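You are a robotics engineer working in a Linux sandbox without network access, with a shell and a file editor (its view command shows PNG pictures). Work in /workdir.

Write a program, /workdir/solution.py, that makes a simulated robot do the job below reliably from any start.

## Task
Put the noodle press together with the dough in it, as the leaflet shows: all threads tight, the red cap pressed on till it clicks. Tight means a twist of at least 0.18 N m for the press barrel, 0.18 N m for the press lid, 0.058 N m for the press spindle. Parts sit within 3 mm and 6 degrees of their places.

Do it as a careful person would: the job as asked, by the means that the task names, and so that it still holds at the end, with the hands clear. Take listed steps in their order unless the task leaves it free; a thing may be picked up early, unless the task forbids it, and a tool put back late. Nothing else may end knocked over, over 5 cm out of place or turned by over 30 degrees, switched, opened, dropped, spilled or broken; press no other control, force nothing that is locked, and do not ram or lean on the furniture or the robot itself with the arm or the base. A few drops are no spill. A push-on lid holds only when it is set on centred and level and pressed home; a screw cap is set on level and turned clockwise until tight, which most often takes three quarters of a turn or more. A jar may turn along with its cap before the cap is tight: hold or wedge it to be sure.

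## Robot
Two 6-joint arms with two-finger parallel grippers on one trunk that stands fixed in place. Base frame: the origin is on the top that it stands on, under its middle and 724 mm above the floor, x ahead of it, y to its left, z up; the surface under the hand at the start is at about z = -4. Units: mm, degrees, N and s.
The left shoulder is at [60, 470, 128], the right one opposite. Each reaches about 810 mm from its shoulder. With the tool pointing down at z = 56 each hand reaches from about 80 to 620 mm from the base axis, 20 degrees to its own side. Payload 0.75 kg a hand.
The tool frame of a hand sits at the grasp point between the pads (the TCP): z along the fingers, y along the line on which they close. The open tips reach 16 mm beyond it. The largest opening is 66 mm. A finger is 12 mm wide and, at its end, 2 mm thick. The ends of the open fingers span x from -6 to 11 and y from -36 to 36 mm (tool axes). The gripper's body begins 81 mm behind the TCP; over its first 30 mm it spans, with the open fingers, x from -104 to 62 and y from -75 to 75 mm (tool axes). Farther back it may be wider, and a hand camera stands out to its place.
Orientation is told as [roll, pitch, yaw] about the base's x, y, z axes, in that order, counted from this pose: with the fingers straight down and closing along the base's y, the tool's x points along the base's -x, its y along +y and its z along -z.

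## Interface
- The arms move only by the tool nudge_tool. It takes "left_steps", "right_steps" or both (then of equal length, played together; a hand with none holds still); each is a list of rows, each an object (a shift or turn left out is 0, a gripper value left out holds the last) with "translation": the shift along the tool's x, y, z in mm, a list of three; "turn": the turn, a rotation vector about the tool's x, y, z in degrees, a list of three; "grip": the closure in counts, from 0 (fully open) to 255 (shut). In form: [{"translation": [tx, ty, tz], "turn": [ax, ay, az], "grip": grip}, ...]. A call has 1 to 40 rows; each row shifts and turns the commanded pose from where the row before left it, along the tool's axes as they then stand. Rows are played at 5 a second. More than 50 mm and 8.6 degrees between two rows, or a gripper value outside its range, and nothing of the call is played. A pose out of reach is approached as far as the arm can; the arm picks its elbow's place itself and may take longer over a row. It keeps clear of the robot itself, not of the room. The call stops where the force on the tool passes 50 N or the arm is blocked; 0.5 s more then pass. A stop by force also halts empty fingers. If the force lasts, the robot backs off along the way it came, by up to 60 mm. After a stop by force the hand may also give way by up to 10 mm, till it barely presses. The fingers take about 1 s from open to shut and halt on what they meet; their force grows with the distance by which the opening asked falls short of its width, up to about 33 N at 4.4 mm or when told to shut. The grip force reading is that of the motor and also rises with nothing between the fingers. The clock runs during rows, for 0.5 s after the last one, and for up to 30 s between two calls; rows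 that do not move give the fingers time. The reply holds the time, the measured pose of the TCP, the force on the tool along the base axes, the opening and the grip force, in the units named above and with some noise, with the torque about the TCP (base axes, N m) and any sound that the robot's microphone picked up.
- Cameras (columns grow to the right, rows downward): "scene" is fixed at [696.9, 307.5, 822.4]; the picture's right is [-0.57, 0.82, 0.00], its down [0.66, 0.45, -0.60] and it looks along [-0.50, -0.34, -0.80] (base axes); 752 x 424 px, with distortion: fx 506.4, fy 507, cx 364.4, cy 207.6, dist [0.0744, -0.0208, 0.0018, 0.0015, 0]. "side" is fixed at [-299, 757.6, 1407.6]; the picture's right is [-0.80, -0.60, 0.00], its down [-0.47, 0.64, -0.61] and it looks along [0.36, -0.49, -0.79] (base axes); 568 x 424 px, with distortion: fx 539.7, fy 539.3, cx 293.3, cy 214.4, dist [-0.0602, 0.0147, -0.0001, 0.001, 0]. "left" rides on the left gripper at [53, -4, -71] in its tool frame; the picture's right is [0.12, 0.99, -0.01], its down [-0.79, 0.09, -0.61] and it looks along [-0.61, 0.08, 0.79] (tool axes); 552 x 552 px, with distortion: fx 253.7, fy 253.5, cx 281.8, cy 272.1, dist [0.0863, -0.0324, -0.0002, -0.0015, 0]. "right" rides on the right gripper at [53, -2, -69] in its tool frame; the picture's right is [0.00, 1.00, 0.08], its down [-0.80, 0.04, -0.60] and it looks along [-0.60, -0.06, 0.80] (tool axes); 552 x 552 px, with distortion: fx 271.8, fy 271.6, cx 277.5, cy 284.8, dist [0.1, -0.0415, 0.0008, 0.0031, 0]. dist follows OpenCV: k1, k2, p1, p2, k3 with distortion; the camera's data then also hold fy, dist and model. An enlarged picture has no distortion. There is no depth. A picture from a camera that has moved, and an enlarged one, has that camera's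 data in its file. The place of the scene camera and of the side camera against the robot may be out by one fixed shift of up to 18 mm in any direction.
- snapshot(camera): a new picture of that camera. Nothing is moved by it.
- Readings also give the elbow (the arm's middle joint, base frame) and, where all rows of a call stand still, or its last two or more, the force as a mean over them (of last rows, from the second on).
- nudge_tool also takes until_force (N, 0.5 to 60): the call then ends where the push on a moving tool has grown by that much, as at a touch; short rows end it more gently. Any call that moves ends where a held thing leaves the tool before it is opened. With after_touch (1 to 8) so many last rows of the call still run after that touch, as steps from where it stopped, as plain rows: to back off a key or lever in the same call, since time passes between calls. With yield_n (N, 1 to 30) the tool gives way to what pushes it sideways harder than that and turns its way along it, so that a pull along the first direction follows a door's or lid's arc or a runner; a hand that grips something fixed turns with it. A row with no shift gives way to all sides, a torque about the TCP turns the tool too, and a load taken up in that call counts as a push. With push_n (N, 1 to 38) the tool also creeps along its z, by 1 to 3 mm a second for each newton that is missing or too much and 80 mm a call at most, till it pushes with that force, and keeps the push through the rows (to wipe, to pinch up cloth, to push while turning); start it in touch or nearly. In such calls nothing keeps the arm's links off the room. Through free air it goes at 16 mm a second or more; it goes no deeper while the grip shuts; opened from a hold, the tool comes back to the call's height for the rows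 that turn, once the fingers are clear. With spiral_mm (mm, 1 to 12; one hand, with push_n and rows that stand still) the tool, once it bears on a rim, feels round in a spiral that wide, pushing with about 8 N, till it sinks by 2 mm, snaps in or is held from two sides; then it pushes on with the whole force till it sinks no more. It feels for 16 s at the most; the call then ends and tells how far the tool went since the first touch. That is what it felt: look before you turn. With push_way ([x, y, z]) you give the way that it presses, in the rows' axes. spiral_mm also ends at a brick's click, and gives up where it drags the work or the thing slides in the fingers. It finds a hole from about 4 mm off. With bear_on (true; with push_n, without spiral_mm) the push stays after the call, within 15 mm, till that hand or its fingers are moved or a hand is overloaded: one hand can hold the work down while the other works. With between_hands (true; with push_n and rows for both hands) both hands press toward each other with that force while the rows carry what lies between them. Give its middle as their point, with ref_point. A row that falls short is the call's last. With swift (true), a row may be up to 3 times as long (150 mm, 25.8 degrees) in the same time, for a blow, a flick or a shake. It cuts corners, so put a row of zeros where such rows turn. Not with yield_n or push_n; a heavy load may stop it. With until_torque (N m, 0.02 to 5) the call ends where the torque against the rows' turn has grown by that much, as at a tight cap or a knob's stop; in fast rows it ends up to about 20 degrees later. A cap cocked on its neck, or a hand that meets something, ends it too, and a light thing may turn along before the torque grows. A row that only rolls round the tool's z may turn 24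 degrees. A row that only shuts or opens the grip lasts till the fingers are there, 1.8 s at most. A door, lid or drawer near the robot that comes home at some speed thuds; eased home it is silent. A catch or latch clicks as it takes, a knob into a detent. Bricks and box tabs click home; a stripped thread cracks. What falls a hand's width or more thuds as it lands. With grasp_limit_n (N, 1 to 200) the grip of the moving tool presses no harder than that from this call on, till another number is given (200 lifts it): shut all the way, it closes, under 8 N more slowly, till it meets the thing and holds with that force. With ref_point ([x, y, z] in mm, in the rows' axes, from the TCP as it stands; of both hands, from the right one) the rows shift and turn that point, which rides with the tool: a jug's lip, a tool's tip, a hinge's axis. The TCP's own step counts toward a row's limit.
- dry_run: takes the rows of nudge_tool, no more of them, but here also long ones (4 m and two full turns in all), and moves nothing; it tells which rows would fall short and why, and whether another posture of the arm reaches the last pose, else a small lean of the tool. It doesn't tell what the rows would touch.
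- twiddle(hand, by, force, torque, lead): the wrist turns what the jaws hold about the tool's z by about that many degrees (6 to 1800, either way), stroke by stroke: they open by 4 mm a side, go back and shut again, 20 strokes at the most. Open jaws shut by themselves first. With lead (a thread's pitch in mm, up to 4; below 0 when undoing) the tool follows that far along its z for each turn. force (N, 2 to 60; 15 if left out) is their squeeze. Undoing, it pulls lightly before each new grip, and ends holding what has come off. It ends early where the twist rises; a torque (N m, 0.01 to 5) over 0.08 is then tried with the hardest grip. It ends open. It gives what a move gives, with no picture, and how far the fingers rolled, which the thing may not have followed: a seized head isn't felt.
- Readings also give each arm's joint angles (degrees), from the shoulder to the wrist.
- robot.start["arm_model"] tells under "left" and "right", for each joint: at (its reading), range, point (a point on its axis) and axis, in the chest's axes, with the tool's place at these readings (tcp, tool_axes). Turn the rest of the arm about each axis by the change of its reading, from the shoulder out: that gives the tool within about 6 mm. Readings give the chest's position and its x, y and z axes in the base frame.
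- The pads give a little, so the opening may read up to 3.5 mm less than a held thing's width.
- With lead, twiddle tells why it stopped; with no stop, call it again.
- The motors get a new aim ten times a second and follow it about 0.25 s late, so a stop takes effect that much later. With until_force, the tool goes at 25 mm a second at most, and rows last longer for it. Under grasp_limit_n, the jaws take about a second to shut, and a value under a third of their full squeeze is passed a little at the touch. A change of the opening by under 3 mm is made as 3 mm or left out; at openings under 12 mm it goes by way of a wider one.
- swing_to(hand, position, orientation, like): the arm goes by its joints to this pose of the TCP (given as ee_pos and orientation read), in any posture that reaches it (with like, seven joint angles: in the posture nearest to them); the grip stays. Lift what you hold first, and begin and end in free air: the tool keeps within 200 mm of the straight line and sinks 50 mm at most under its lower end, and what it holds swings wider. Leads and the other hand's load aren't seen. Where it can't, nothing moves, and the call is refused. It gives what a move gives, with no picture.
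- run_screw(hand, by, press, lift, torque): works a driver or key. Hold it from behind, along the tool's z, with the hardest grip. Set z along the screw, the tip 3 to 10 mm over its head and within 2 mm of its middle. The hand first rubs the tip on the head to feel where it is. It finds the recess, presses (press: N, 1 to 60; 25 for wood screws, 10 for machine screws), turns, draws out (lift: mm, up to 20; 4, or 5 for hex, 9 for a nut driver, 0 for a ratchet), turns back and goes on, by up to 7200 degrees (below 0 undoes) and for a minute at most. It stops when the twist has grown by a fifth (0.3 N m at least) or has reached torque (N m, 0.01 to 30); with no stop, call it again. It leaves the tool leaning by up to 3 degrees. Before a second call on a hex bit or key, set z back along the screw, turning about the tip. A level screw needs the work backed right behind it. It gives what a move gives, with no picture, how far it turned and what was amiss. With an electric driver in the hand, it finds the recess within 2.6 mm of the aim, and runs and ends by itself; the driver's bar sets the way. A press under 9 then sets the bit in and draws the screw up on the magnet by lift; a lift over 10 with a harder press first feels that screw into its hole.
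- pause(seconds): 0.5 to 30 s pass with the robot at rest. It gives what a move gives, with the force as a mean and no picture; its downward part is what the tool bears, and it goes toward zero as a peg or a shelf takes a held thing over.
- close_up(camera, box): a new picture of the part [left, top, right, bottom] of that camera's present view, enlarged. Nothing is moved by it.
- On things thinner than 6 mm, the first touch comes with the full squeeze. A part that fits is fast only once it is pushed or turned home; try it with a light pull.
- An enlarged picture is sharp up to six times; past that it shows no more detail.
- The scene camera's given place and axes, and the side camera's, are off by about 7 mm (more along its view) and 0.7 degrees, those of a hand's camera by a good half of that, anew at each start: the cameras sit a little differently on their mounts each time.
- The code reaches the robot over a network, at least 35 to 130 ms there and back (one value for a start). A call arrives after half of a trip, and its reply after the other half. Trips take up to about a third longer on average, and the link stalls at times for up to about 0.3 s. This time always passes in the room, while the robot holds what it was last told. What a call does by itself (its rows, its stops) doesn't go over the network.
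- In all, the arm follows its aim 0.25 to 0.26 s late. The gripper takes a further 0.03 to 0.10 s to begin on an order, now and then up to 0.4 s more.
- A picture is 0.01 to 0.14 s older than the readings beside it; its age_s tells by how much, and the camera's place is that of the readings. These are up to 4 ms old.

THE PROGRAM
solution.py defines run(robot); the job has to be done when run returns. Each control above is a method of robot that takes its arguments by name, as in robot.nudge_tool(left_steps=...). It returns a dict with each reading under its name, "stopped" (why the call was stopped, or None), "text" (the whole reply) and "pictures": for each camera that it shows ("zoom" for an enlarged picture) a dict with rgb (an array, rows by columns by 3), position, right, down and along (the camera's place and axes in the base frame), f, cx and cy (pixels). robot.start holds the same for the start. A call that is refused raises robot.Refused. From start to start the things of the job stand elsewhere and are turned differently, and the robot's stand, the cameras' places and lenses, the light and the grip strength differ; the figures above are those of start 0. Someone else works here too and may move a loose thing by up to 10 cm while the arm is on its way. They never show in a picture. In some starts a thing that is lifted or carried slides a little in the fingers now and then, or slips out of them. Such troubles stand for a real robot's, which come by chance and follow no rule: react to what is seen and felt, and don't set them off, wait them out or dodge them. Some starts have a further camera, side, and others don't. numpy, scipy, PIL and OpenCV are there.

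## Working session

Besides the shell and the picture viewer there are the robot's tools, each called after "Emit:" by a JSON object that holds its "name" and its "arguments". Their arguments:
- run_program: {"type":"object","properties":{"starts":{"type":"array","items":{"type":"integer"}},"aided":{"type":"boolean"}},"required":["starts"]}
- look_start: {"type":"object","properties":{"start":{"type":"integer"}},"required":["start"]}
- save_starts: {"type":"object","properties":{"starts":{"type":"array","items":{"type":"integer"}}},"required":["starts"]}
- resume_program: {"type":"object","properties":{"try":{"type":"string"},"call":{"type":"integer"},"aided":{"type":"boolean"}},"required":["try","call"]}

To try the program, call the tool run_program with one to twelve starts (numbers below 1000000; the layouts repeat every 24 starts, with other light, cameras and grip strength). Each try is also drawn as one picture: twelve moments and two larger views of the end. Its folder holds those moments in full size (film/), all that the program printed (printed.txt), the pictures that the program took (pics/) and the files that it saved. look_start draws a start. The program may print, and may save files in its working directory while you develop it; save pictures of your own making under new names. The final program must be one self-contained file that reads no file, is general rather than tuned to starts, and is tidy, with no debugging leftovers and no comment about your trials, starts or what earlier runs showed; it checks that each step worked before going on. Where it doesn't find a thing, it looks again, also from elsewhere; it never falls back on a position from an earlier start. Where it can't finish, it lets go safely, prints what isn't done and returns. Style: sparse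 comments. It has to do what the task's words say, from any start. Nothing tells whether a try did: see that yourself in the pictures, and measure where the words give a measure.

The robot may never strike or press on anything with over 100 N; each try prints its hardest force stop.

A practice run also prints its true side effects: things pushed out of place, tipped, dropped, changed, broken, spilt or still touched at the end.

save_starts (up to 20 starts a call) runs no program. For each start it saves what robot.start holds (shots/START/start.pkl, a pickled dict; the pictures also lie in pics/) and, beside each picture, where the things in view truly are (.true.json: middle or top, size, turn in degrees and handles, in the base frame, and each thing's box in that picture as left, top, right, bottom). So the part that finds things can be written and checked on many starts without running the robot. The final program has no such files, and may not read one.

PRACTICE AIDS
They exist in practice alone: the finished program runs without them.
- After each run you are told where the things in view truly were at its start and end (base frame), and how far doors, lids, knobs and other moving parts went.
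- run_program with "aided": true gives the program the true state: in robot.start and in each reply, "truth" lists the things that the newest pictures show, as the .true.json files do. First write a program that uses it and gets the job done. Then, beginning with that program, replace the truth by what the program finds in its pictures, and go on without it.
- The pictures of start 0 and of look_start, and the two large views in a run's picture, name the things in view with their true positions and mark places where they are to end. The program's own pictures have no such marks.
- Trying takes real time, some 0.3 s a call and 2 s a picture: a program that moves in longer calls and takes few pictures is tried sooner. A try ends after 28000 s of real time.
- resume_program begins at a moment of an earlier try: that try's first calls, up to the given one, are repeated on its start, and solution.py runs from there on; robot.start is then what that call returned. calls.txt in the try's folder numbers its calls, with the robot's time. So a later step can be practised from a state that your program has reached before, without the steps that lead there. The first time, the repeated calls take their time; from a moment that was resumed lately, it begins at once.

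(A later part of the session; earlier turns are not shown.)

```bash
cd /workdir && cat src/h_sight.py src/d_fit.py
```

```text
# ---------------------------------------------------------------- looking

# The tilts at which each part can come to rest, the likeliest first.
TILTS = {"stand": (0,), "die": (0, 90), "barrel": (93, 0, 180), "dough": (0, 90), "piston": (0, 139, 90),
         "lid": (0, 143, 90, 180), "spindle": (0, 85), "handle": (0,), "cap": (0, 90, 180)}


def upright(pose):
    return frame(swing(pose[:3, 2], Z) @ pose, pose[:3, 3])


def tilt_of(pose):
    return angle_between(pose[:3, 2], Z)


def lying(pose):
    return abs(pose[2, 2]) < 0.5


def better(*fits):
    return max(fits, key=lambda fit: fit.support - 10 / (fit.count + 1) - 0.05 * (tilt_of(fit.pose) > 170))


class Watcher(Bench):
    """Finds and measures the parts with the hands' cameras."""

    def picture(self, arm, points, margin):
        sideways = np.vstack([arm.camera[:3, :2].T, -arm.camera[:3, :2].T])
        return arm.snap_round((points + margin * sideways[:, None]).reshape(-1, 3))

    def turned(self, part, pose, rotation):
        """The pose after a rotation, given in the base's axes, about the part's middle."""
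        middle = shift(*self.middle(part, pose))
        return middle @ rotation @ inv(middle) @ pose

    def resting(self, part):
        pose = part.pose
        return self.turned(part, pose, swing(pose[:3, 2], Z)) if tilt_of(pose) < 5 + 200 * self.doubt else pose

    def rest(self, part, tilt):
        """The part's pose when it rests at this tilt with its middle over the origin."""
        pose = turn(Y, -tilt) @ shift(z=-part.height * self.scale / 2)
        return shift(z=-self.cloud(part, pose)[:, 2].min()) @ pose

    def rests(self, part, tilt):
        period = 360 if tilt % 180 else 180 if part is self.handle else 1
        return [turn(Z, yaw) @ self.rest(part, tilt) for yaw in range(0, period, 12)]

    @property
    def doubt(self):
        return max(self.calibration.doubt(arm) for arm in self.arms)

    def match(self, view, part, poses, shifts, spread, others=()):
        """The best fit from these guesses; a part that lies is tried both ways round."""
        def fitted(guesses):
            bodies = likeliest(view, [[self.body(part, pose)] for pose in guesses], shifts, others)
            return fit_rigid([view], bodies, shift(*self.middle(part, bodies[0].pose)), spread, others)

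        fit = fitted(poses)
        return better(fit, fitted([self.turned(part, fit.pose, turn(Z, 180))])) if lying(fit.pose) else fit

    def credible(self, part, fit):
        """The dough's soft outline fits many things, so more is asked of it, and it cannot lie in the barrel's wall."""
        if part is self.dough and self.on_press(part) and self.barrel in self.press:
            x, y, z = carry(inv(self.stand.pose), fit.pose[:3, 3])
            if math.hypot(x, y) > 6 and z < (part.entry - 15) * self.scale:
                return False
        count, support = (40, 0.68) if part is self.dough else (70, 0.45)
        return fit.count >= count and fit.support > support

    def locate(self, arm, part, reach=6.0):
        """Measure a part that is within reach mm of where it is thought to be."""
        pose, doubt = self.resting(part), self.calibration.doubt(arm)
        stands = tilt_of(pose) < 1 and doubt < 0.01 and part is not self.handle and not self.on_press(part)
        if stands:
            pose = frame(pose, self.grounded(pose[:3, 3]))
        view = self.picture(arm, self.cloud(part, pose), reach + 3)
        others = [self.body(other) for other in self.known(part)]
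        spread = np.r_[1.0, 1.0, 1.5 + 80 * doubt, [0.012 + doubt] * 3]
        if part is self.handle or tilt_of(pose) > 1:
            spread[2:] += [1.5, 0.04, 0.04, 0.04]
        elif part in (self.dough, self.cap):
            spread[2:] *= 0.05
        shifts = level_grid(reach, max(1.0, reach / 20))
        fit = self.match(view, part, [pose], shifts, spread, others)
        if stands and abs(self.inset(pose[:3, 3]) + 5) < 20:
            step = shift(z=math.copysign(BOARD[2], self.level - 1 - pose[2, 3]))
            fit = better(fit, self.match(view, part, [step @ pose], shifts, spread, others))
        for tilt in TILTS[part.name] * part.fallen:
            guesses = [shift(*self.grounded(self.middle(part))) @ rest for rest in self.rests(part, tilt)]
            fit = better(fit, self.match(view, part, guesses, shifts, [1, 1, 1.5, 0.02, 0.02, 0.1], others))
        if part is self.handle or (fit.support < 0.58 and part not in (self.dough, self.spindle)):
            tilted = [self.turned(part, fit.pose, turn(axis, lean)) for axis in ring(1, 0, 12) for lean in (8, 16, 26)]
            fit = better(fit, self.match(view, part, tilted, level_grid(6, 1.0), spread * 2, others))
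        if part is self.spindle:
            spun_round = [fit.pose @ turn(Z, yaw) for yaw in range(0, 90, 5)]
            fit = self.match(view, part, spun_round, level_grid(0.4, 0.4), [*spread[:5], 0.05], others)
        if not self.credible(part, fit):
            return False
        part.moves += int(apart(fit.pose[:3, 3], pose[:3, 3]) > 5 + 1500 * self.doubt)
        part.put(arm, fit.pose)
        sunk = self.level - part.pose[2, 3]
        if abs(sunk) < 5 + 600 * doubt and tilt_of(part.pose) < 4 + 400 * doubt:
            if part not in self.marks:
                ray = self.middle(part) - view.eye
                part.put(arm, shift(*ray * sunk / ray[2]) @ part.pose)
            elif fit.support > 0.55:
                self.calibration.add(arm, (part.name, part.moves), frame(part.pose, self.middle(part)),
                                     part.height / 2, fit.covariance)
                self.calibration.solve(2)
        return True

    def locate_press(self, arm, reach=6.0):
        """Measure what has been built so far, most closely at its top."""
        fixed = [part for part in self.press if part is self.stand or part.twist]
        top = shift(z=(fixed[-1].seat + fixed[-1].height) * self.scale)
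        cloud = np.vstack([self.cloud(part) for part in fixed])
        view = self.picture(arm, cloud[cloud[:, 2] > cloud[:, 2].max() - 110], reach + 3)
        others = [self.body(other) for other in self.known(*fixed)]
        bodies = likeliest(view, [[self.body(part) for part in fixed]], level_grid(reach, max(1.0, reach / 20)), others)
        fit = fit_rigid([view], bodies, bodies[0].pose @ top, [1.0, 1.0, 1.5, 0.012, 0.012, 0.03], others)
        if not self.credible(self.stand, fit):
            return False
        self.stand.put(arm, upright(fit.pose @ top) @ inv(top))
        return True

    def check_press(self, arm):
        self.stand.lost = not self.locate_press(arm, 10) and not self.locate_press(arm, 45)
        if self.stand.lost:
            raise Trouble("the press is not where it was")

    def squashed(self, arm):
        """The dough as the fingers flatten it."""
        pose = self.dough.pose
        squash = np.diag([1, min(1, arm.gap / (self.dough.width * self.scale)), 1, 1])
        return Body([Lathe(DOUGH[0].a, squash, range(9), 0.6)],
                    pose @ turn(Z, heading((inv(pose) @ arm.tool)[:3, 1]) - 90), self.scale)

    def measure_held(self, arm):
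        """Measure how the held part sits between the fingers, where it may have slid or swung."""
        part, tips = arm.held, arm.tool @ shift(*TIP)
        view = self.picture(arm, self.cloud(part), 12)
        spread = {self.dough: [1.5, 0.1, 2.5, 0.001, 0.001, 0.001],
                  self.cap: [1.5, 0.5, 1.5, 0.004, 0.008, 0.004]}.get(part, [1.5, 1.0, 2.0, 0.03, 0.05, 0.03])
        fit = fit_rigid([view], [self.squashed(arm) if part is self.dough else self.body(part)], tips, spread)
        if fit.support < 0.65 and part is not self.dough:
            swung = [[self.body(part, tips @ turn(Y, lean) @ inv(tips) @ part.pose)] for lean in range(-24, 25, 3)]
            bodies = likeliest(view, swung, level_grid(10, 1.0) @ tips[:3, [0, 2, 1]].T)
            fit = better(fit, fit_rigid([view], bodies, tips, spread))
        if fit.support < 0.45:
            return False
        part.put(arm, fit.pose, held=True)
        return True

    def vantages(self, arm, part):
        """Joints from which the camera sees the part, in order round it."""
        middle, hand, obstacles, found = self.middle(part), self.hand_cloud(arm), self.obstacles(arm.held), []
        outward = heading(middle - arm.shoulder)
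        for yaw in range(-150, 151, 30):
            for lean in (0, 15, 30, 45):
                pose = (shift(*middle) @ turn(Z, outward) @ turn(Y, -lean) @ turn(Z, yaw) @ frame(DOWN)
                        @ shift(-5, 0, -65 - 0.6 * part.radius - 0.5 * part.height))
                q = arm.joints_for(pose, 0)
                if within_limits(q, 2) and self.clearance(self.arm_cloud(arm, q, hand), obstacles) > 30:
                    eye = carry(pose, arm.mount[:3, 3])
                    if hull_distance(np.linspace(middle, eye, 20), self.obstacles(part)) > 10:
                        found.append(q)
                        break
        return found


# ---------------------------------------------------------------- fitting shapes to edges

class View:
    """A picture without distortion, with the camera's pose and a mask of what the fingers leave free."""

    def __init__(self, rgb, f, centre, pose, free=None):
        self.rgb, self.f, self.centre, self.pose = rgb, f, np.array(centre, float), pose
        self.free = np.ones(rgb.shape[:2], np.uint8) if free is None else free

    @property
    def eye(self):
        return self.pose[:3, 3]

    def project(self, points):
        p = (np.asarray(points, float) - self.eye) @ self.pose[:3, :3]
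        return p[..., :2] / np.maximum(p[..., 2:], 1e-3) * self.f + self.centre

    def rays(self, pixels):
        p = (np.asarray(pixels, float) - self.centre) / self.f
        return np.concatenate([p, np.ones_like(p[..., :1])], axis=-1) @ self.pose[:3, :3].T

    def on_level(self, pixels, z):
        rays = self.rays(pixels)
        return self.eye + rays * (z - self.eye[2]) / np.minimum(rays[..., 2:], -1e-3)

    def shows(self, points):
        return lookup(self.free, self.project(points)) > 0

    def pixel_size(self, point):
        return float((point - self.eye) @ self.pose[:3, 2]) / self.f

    @functools.lru_cache(maxsize=6)
    def blurred(self, sigma):
        return cv2.GaussianBlur(cv2.LUT(self.rgb, np.log(np.arange(25, 281, dtype=np.float32))), (0, 0), sigma)

    @functools.lru_cache(maxsize=8)
    def slants(self, sigma):
        """At each pixel, the doubled angle of the edge there as a vector, short where the edge is faint."""
        dy, dx = np.gradient(self.blurred(0.7 * sigma), axis=(0, 1))
        xx, yy, xy = (np.einsum("ijk,ijk->ij", a, b) for a, b in ((dx, dx), (dy, dy), (dx, dy)))
        field = np.dstack([xx - yy, 2 * xy]) / (xx + yy + np.float32(0.04 / sigma) ** 2)[..., None]
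        return cv2.GaussianBlur(field, (0, 0), 0.7 * sigma) * self.free[..., None]

    def normals(self, points, tangents):
        return unit(self.project(points + 0.01 * tangents) - self.project(points))[:, ::-1] * [1, -1]

    def likeness(self, points, normals, sigma):
        """From -1 to 1, how well the edges at these points agree with the given normals."""
        nx, ny = normals.T
        found = lookup(self.slants(sigma), self.project(points))
        return (found * np.c_[nx * nx - ny * ny, 2 * nx * ny]).sum(-1).mean(-1)

    def crossings(self, pixels, normals, reach, most=8):
        """Offsets and strengths of the sharp edges met along each normal."""
        pitch = max(1, round(reach / 14))
        offsets = np.arange(-math.ceil(reach / pitch) - 3, math.ceil(reach / pitch) + 4) * pitch
        line = pixels[:, None] + offsets[:, None] * normals[:, None]
        image, aside = self.blurred(0.6 * pitch), normals[:, None, ::-1] * [pitch, -pitch]
        profile = np.mean([cv2.remap(image, np.float32(line + k * aside), None, cv2.INTER_LINEAR,
                                     borderMode=cv2.BORDER_REPLICATE) for k in (-3, -1.5, 0, 1.5, 3)], axis=0)
        slope = np.gradient(profile, axis=1)
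        tint = slope - slope.mean(axis=2, keepdims=True)
        slope = np.sqrt((slope ** 2 + 3 * tint ** 2).mean(axis=2))
        sharp = slope - cv2.erode(slope, np.ones((1, 7), np.uint8))
        left, mid, right = slope[:, :-2], slope[:, 1:-1], slope[:, 2:]
        peak = (mid > left) & (mid >= right) & (lookup(self.free, line[:, 1:-1]) > 0)
        strength = peak * sharp[:, 1:-1] ** 2 / (sharp[:, 1:-1] ** 2 + 0.018 ** 2)
        at = offsets[1:-1] + peak * pitch * (right - left) / np.maximum(2 * (2 * mid - left - right), 1e-9)
        best = np.argsort(-strength, axis=1)[:, :most]
        return np.take_along_axis(at, best, 1), np.take_along_axis(strength, best, 1)


def lookup(image, pixels):
    u, v = np.moveaxis(np.rint(np.clip(pixels, -1, 1e5)).astype(int), -1, 0)
    inside = (u >= 0) & (v >= 0) & (u < image.shape[1]) & (v < image.shape[0])
    return image[v * inside, u * inside] * inside.reshape(inside.shape + (1,) * (image.ndim - 2))


def outline(view, body, others=(), spacing=6.0):
    """The body's unhidden edge points, with their pixels and their normals in the picture."""
    step = max(0.8, spacing * abs(view.pixel_size(body.pose[:3, 3])))
    points, tangents, spot = body.edges(view.eye, step)
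    seen = view.shows(points)
    for other in others:
        seen[seen] = ~other.hides(points[seen] + 0.3 * unit(view.eye - points[seen]), view.eye)
    return points[seen], view.project(points[seen]), view.normals(points[seen], tangents[seen]), spot[seen]


def agreement(view, bodies, shifts, sigma, others=(), most=120):
    """How well the bodies' outline agrees with the view's edges, for each of many shifts."""
    points, _, normals, _ = map(np.concatenate, zip(*[outline(view, body, [*bodies[:k], *bodies[k + 1:], *others])
                                                      for k, body in enumerate(bodies)]))
    if len(points) < 10:
        return np.zeros(len(shifts))
    some = np.linspace(0, len(points) - 1, min(most, len(points))).astype(int)
    return view.likeness(points[some] + shifts[:, None], normals[some], sigma)


def likeliest(view, guesses, shifts, others=()):
    """The guess, a list of bodies, that agrees best with the view when moved by one of the evenly spaced shifts."""
    pitch = length(shifts[1] - shifts[0]) / abs(view.pixel_size(guesses[0][-1].pose[:3, 3]))
    sigma = np.clip(round(1.6 * pitch) / 2, 1, 8)
    marks = np.array([agreement(view, bodies, shifts, sigma, others) for bodies in guesses])
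    which, where = np.unravel_index(np.argmax(marks), marks.shape)
    return [Body(body.solids, shift(*shifts[where]) @ body.pose, body.scale) for body in guesses[which]]


def level_grid(reach, pitch):
    steps = np.arange(-math.ceil(reach / pitch), math.ceil(reach / pitch) + 1) * pitch
    return np.stack(np.meshgrid(steps, steps, [0.0]), -1).reshape(-1, 3)


class Fit:
    """Finds the x, within spread of zero, for which the bodies place(x) lie best on the views' edges."""

    def __init__(self, views, place, spread, others=(), rounds=(1, 0.5, 0.2, 0.05), paired=False):
        self.views, self.place, self.others, self.paired = views, place, list(others), paired
        self.spread = np.array(spread, float)
        self.u = np.zeros(len(spread))
        self.support, self.count = 0.0, 0
        self.random = np.random.default_rng(0)
        for share in rounds:
            self.improve(share)
        self.x = self.u * self.spread
        self.bodies = place(self.x)
        self.pose = self.bodies[0].pose

    def measure(self, share):
        bodies = self.place(self.u * self.spread)
        nudged = [self.place((self.u + 1e-3 * e) * self.spread) for e in np.eye(len(self.u))]
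        for k, body in enumerate(bodies):
            for view in [self.views[k]] if self.paired else self.views:
                points, pixels, normals, _ = outline(view, body, bodies[:k] + bodies[k + 1:] + self.others)
                if len(points) < 5:
                    continue
                local = carry(inv(body.pose), points) / body.scale
                slope = np.array([((view.project(carry(b[k].pose, local * b[k].scale)) - pixels) * normals).sum(1)
                                  for b in nudged]).T * 1e3
                wobble = share * math.sqrt((slope ** 2).sum(1).mean())
                blur = max(0.7, 0.2 * wobble, body.solids[0].rough / view.pixel_size(points.mean(0)))
                at, strength = view.crossings(pixels, normals, min(max(2.5 * wobble + 3, 3 * blur), 60))
                yield slope / blur, at / blur, strength

    def improve(self, share):
        found = list(self.measure(share))
        if not found:
            self.support, self.count = 0.0, 0
            return
        slope, at, strength = map(np.concatenate, zip(*found))
        size = len(self.u)
        trust = min(0.5, 80 / len(at))

        def match(steps, width):
            return strength * np.exp(-0.5 * ((at - (steps @ slope.T)[..., None]) / width) ** 2)

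        def merit(steps, width):
            return trust * match(steps, width).max(2).sum(1) - 0.25 * ((self.u + steps) ** 2).sum(1)

        steps = self.random.normal(0, share, (150 if share > 0.1 else 5, size))
        steps = np.vstack([np.zeros(size), steps[np.argsort(-merit(steps, 2.0))[:11]]])
        for width in (2.0, 2.0, 1.6, 1.3, 1.0, 1.0, 1.0):
            weights = match(steps, width)
            weights /= weights.sum(2, keepdims=True) + 0.25
            total = weights.sum(2)
            stiffness = trust * (slope.T * total[:, None]) @ slope
            pull = trust * (weights * at).sum(2) @ slope - 0.5 * self.u
            steps = np.linalg.solve(stiffness + 0.5 * np.eye(size), pull[..., None])[..., 0]
        best = int(np.argmax(merit(steps, 1.0)))
        self.u = self.u + steps[best]
        self.support, self.count = float(match(steps[best:best + 1], 1.5).max(2).mean()), len(at)
        self.covariance = np.linalg.inv(stiffness[best] + 0.01 * np.eye(size)) * np.outer(self.spread, self.spread)


def fit_rigid(views, bodies, centre, spread, others=()):
    """Fit the bodies as one, shifting them along and turning them about the axes of centre."""
    def motion(x):
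        return centre @ moved(np.eye(4), x) @ inv(centre)

    return Fit(views, lambda x: [Body(b.solids, motion(x) @ b.pose, b.scale) for b in bodies], spread, others,
               rounds=(1, 0.6, 0.3, 0.12, 0.05))
```

```bash
cd /workdir && awk '$2>860 && $2<1150' runs/040_start152/calls.txt | awk '{printf "%s:%s:%s ", $1,$2,substr($4,1,1)}'; echo; cat tools/ed.py; ls tools
```

```text
456:860.8:n 457:868.3:n 458:869.1:n 459:870.5:n 460:874.2:n 461:874.3:c 462:876.0:n 463:877.0:n 464:890.1:n 465:890.9:n 466:891.7:n 467:893.1:n 468:896.5:n 469:896.6:c 470:898.4:n 471:899.6:n 472:901.2:n 473:902.3:n 474:910.4:n 475:911.2:n 476:912.6:n 477:913.4:n 478:913.5:c 479:915.4:n 480:916.5:n 481:917.3:n 482:918.1:n 483:919.0:n 484:919.8:n 485:920.6:n 486:921.5:n 487:922.3:n 488:923.1:n 489:924.5:n 490:927.4:n 491:927.5:c 492:927.8:c 493:929.3:n 494:937.6:n 495:937.7:c 496:944.9:n 497:945.0:c 498:947.3:n 499:948.9:n 500:950.4:n 501:951.8:n 502:953.2:n 503:955.2:n 504:955.3:c 505:959.5:n 506:959.6:c 507:959.8:c 508:962.5:n 509:963.9:n 510:965.4:n 511:966.8:n 512:968.2:n 513:969.6:n 514:969.8:c 515:970.2:c 516:973.5:n 517:974.3:n 518:975.8:n 519:978.0:n 520:978.1:c 521:978.5:c 522:979.9:n 523:981.3:n 524:983.7:n 525:985.3:n 526:986.1:n 527:987.6:n 528:989.4:n 529:992.3:n 530:994.9:n 531:996.6:n 532:996.7:c 533:996.8:c 534:1003.3:n 535:1003.4:c 536:1003.5:c 537:1006.2:n 538:1007.6:n 539:1007.7:c 540:1007.8:c 541:1014.3:n 542:1014.4:c 543:1014.5:c 544:1025.4:n 545:1025.5:c 546:1025.7:c 547:1030.1:n 548:1030.2:c 549:1030.3:c 550:1038.9:n 551:1039.0:c 552:1039.1:c 553:1042.6:n 554:1042.8:c 555:1042.9:c 556:1048.1:n 557:1048.2:c 558:1048.4:c 559:1051.8:n 560:1052.0:c 561:1052.1:c 562:1061.8:n 563:1064.6:n 564:1064.7:c 565:1065.2:c 566:1066.8:n 567:1068.0:n 568:1070.4:n 569:1072.1:n 570:1072.9:n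 571:1074.1:n 572:1076.0:n 573:1079.0:n 574:1081.7:n 575:1081.8:c 576:1082.0:c 577:1088.5:n 578:1088.7:c 579:1088.8:c 580:1091.5:n 581:1091.6:c 582:1091.7:c 583:1098.2:n 584:1098.3:c 585:1098.4:c 586:1109.6:n 587:1109.7:c 588:1109.9:c 589:1114.4:n 590:1114.5:c 591:1114.6:c 592:1122.9:n 593:1123.0:c 594:1123.1:c 595:1126.6:n 596:1126.7:c 597:1126.8:c 598:1132.1:n 599:1132.2:c 600:1132.3:c 601:1135.8:n 602:1135.9:c 603:1136.0:c 604:1145.3:n 605:1148.2:n 606:1148.3:c 607:1148.8:c 
def sub(f,a,b,n=1):
    f='/workdir/src/'+f+'.py'; s=open(f).read(); assert a in s,(f,a); open(f,'w').write(s.replace(a,b) if n==0 else s.replace(a,b,n))
def between(f,a,b,new):
    f='/workdir/src/'+f+'.py'; s=open(f).read(); i=s.index(a); j=s.index(b,i+1) if b else len(s); open(f,'w').write(s[:i]+new+s[j:])
bm.py
bm2.py
c1.py
dc.py
dd.py
dev0.py
dev1.py
dr.py
ed.py
fin.py
kin0.py
lg.sh
m1.py
m10.py
m2.py
m3.py
m4.py
m5.py
m6.py
m7.py
m8.py
m9.py
mont.py
p.sh
p1.py
p5.py
p9.py
plot.py
q1.py
rs.py
s1.py
s2.py
s3.py
s3.sh
s4.py
s5.py
s6.py
sv.py
sv1.py
sv2.py
sv3.py
t1.py
t2.py
t3.py
t4.py
t5.py
truth.py
```

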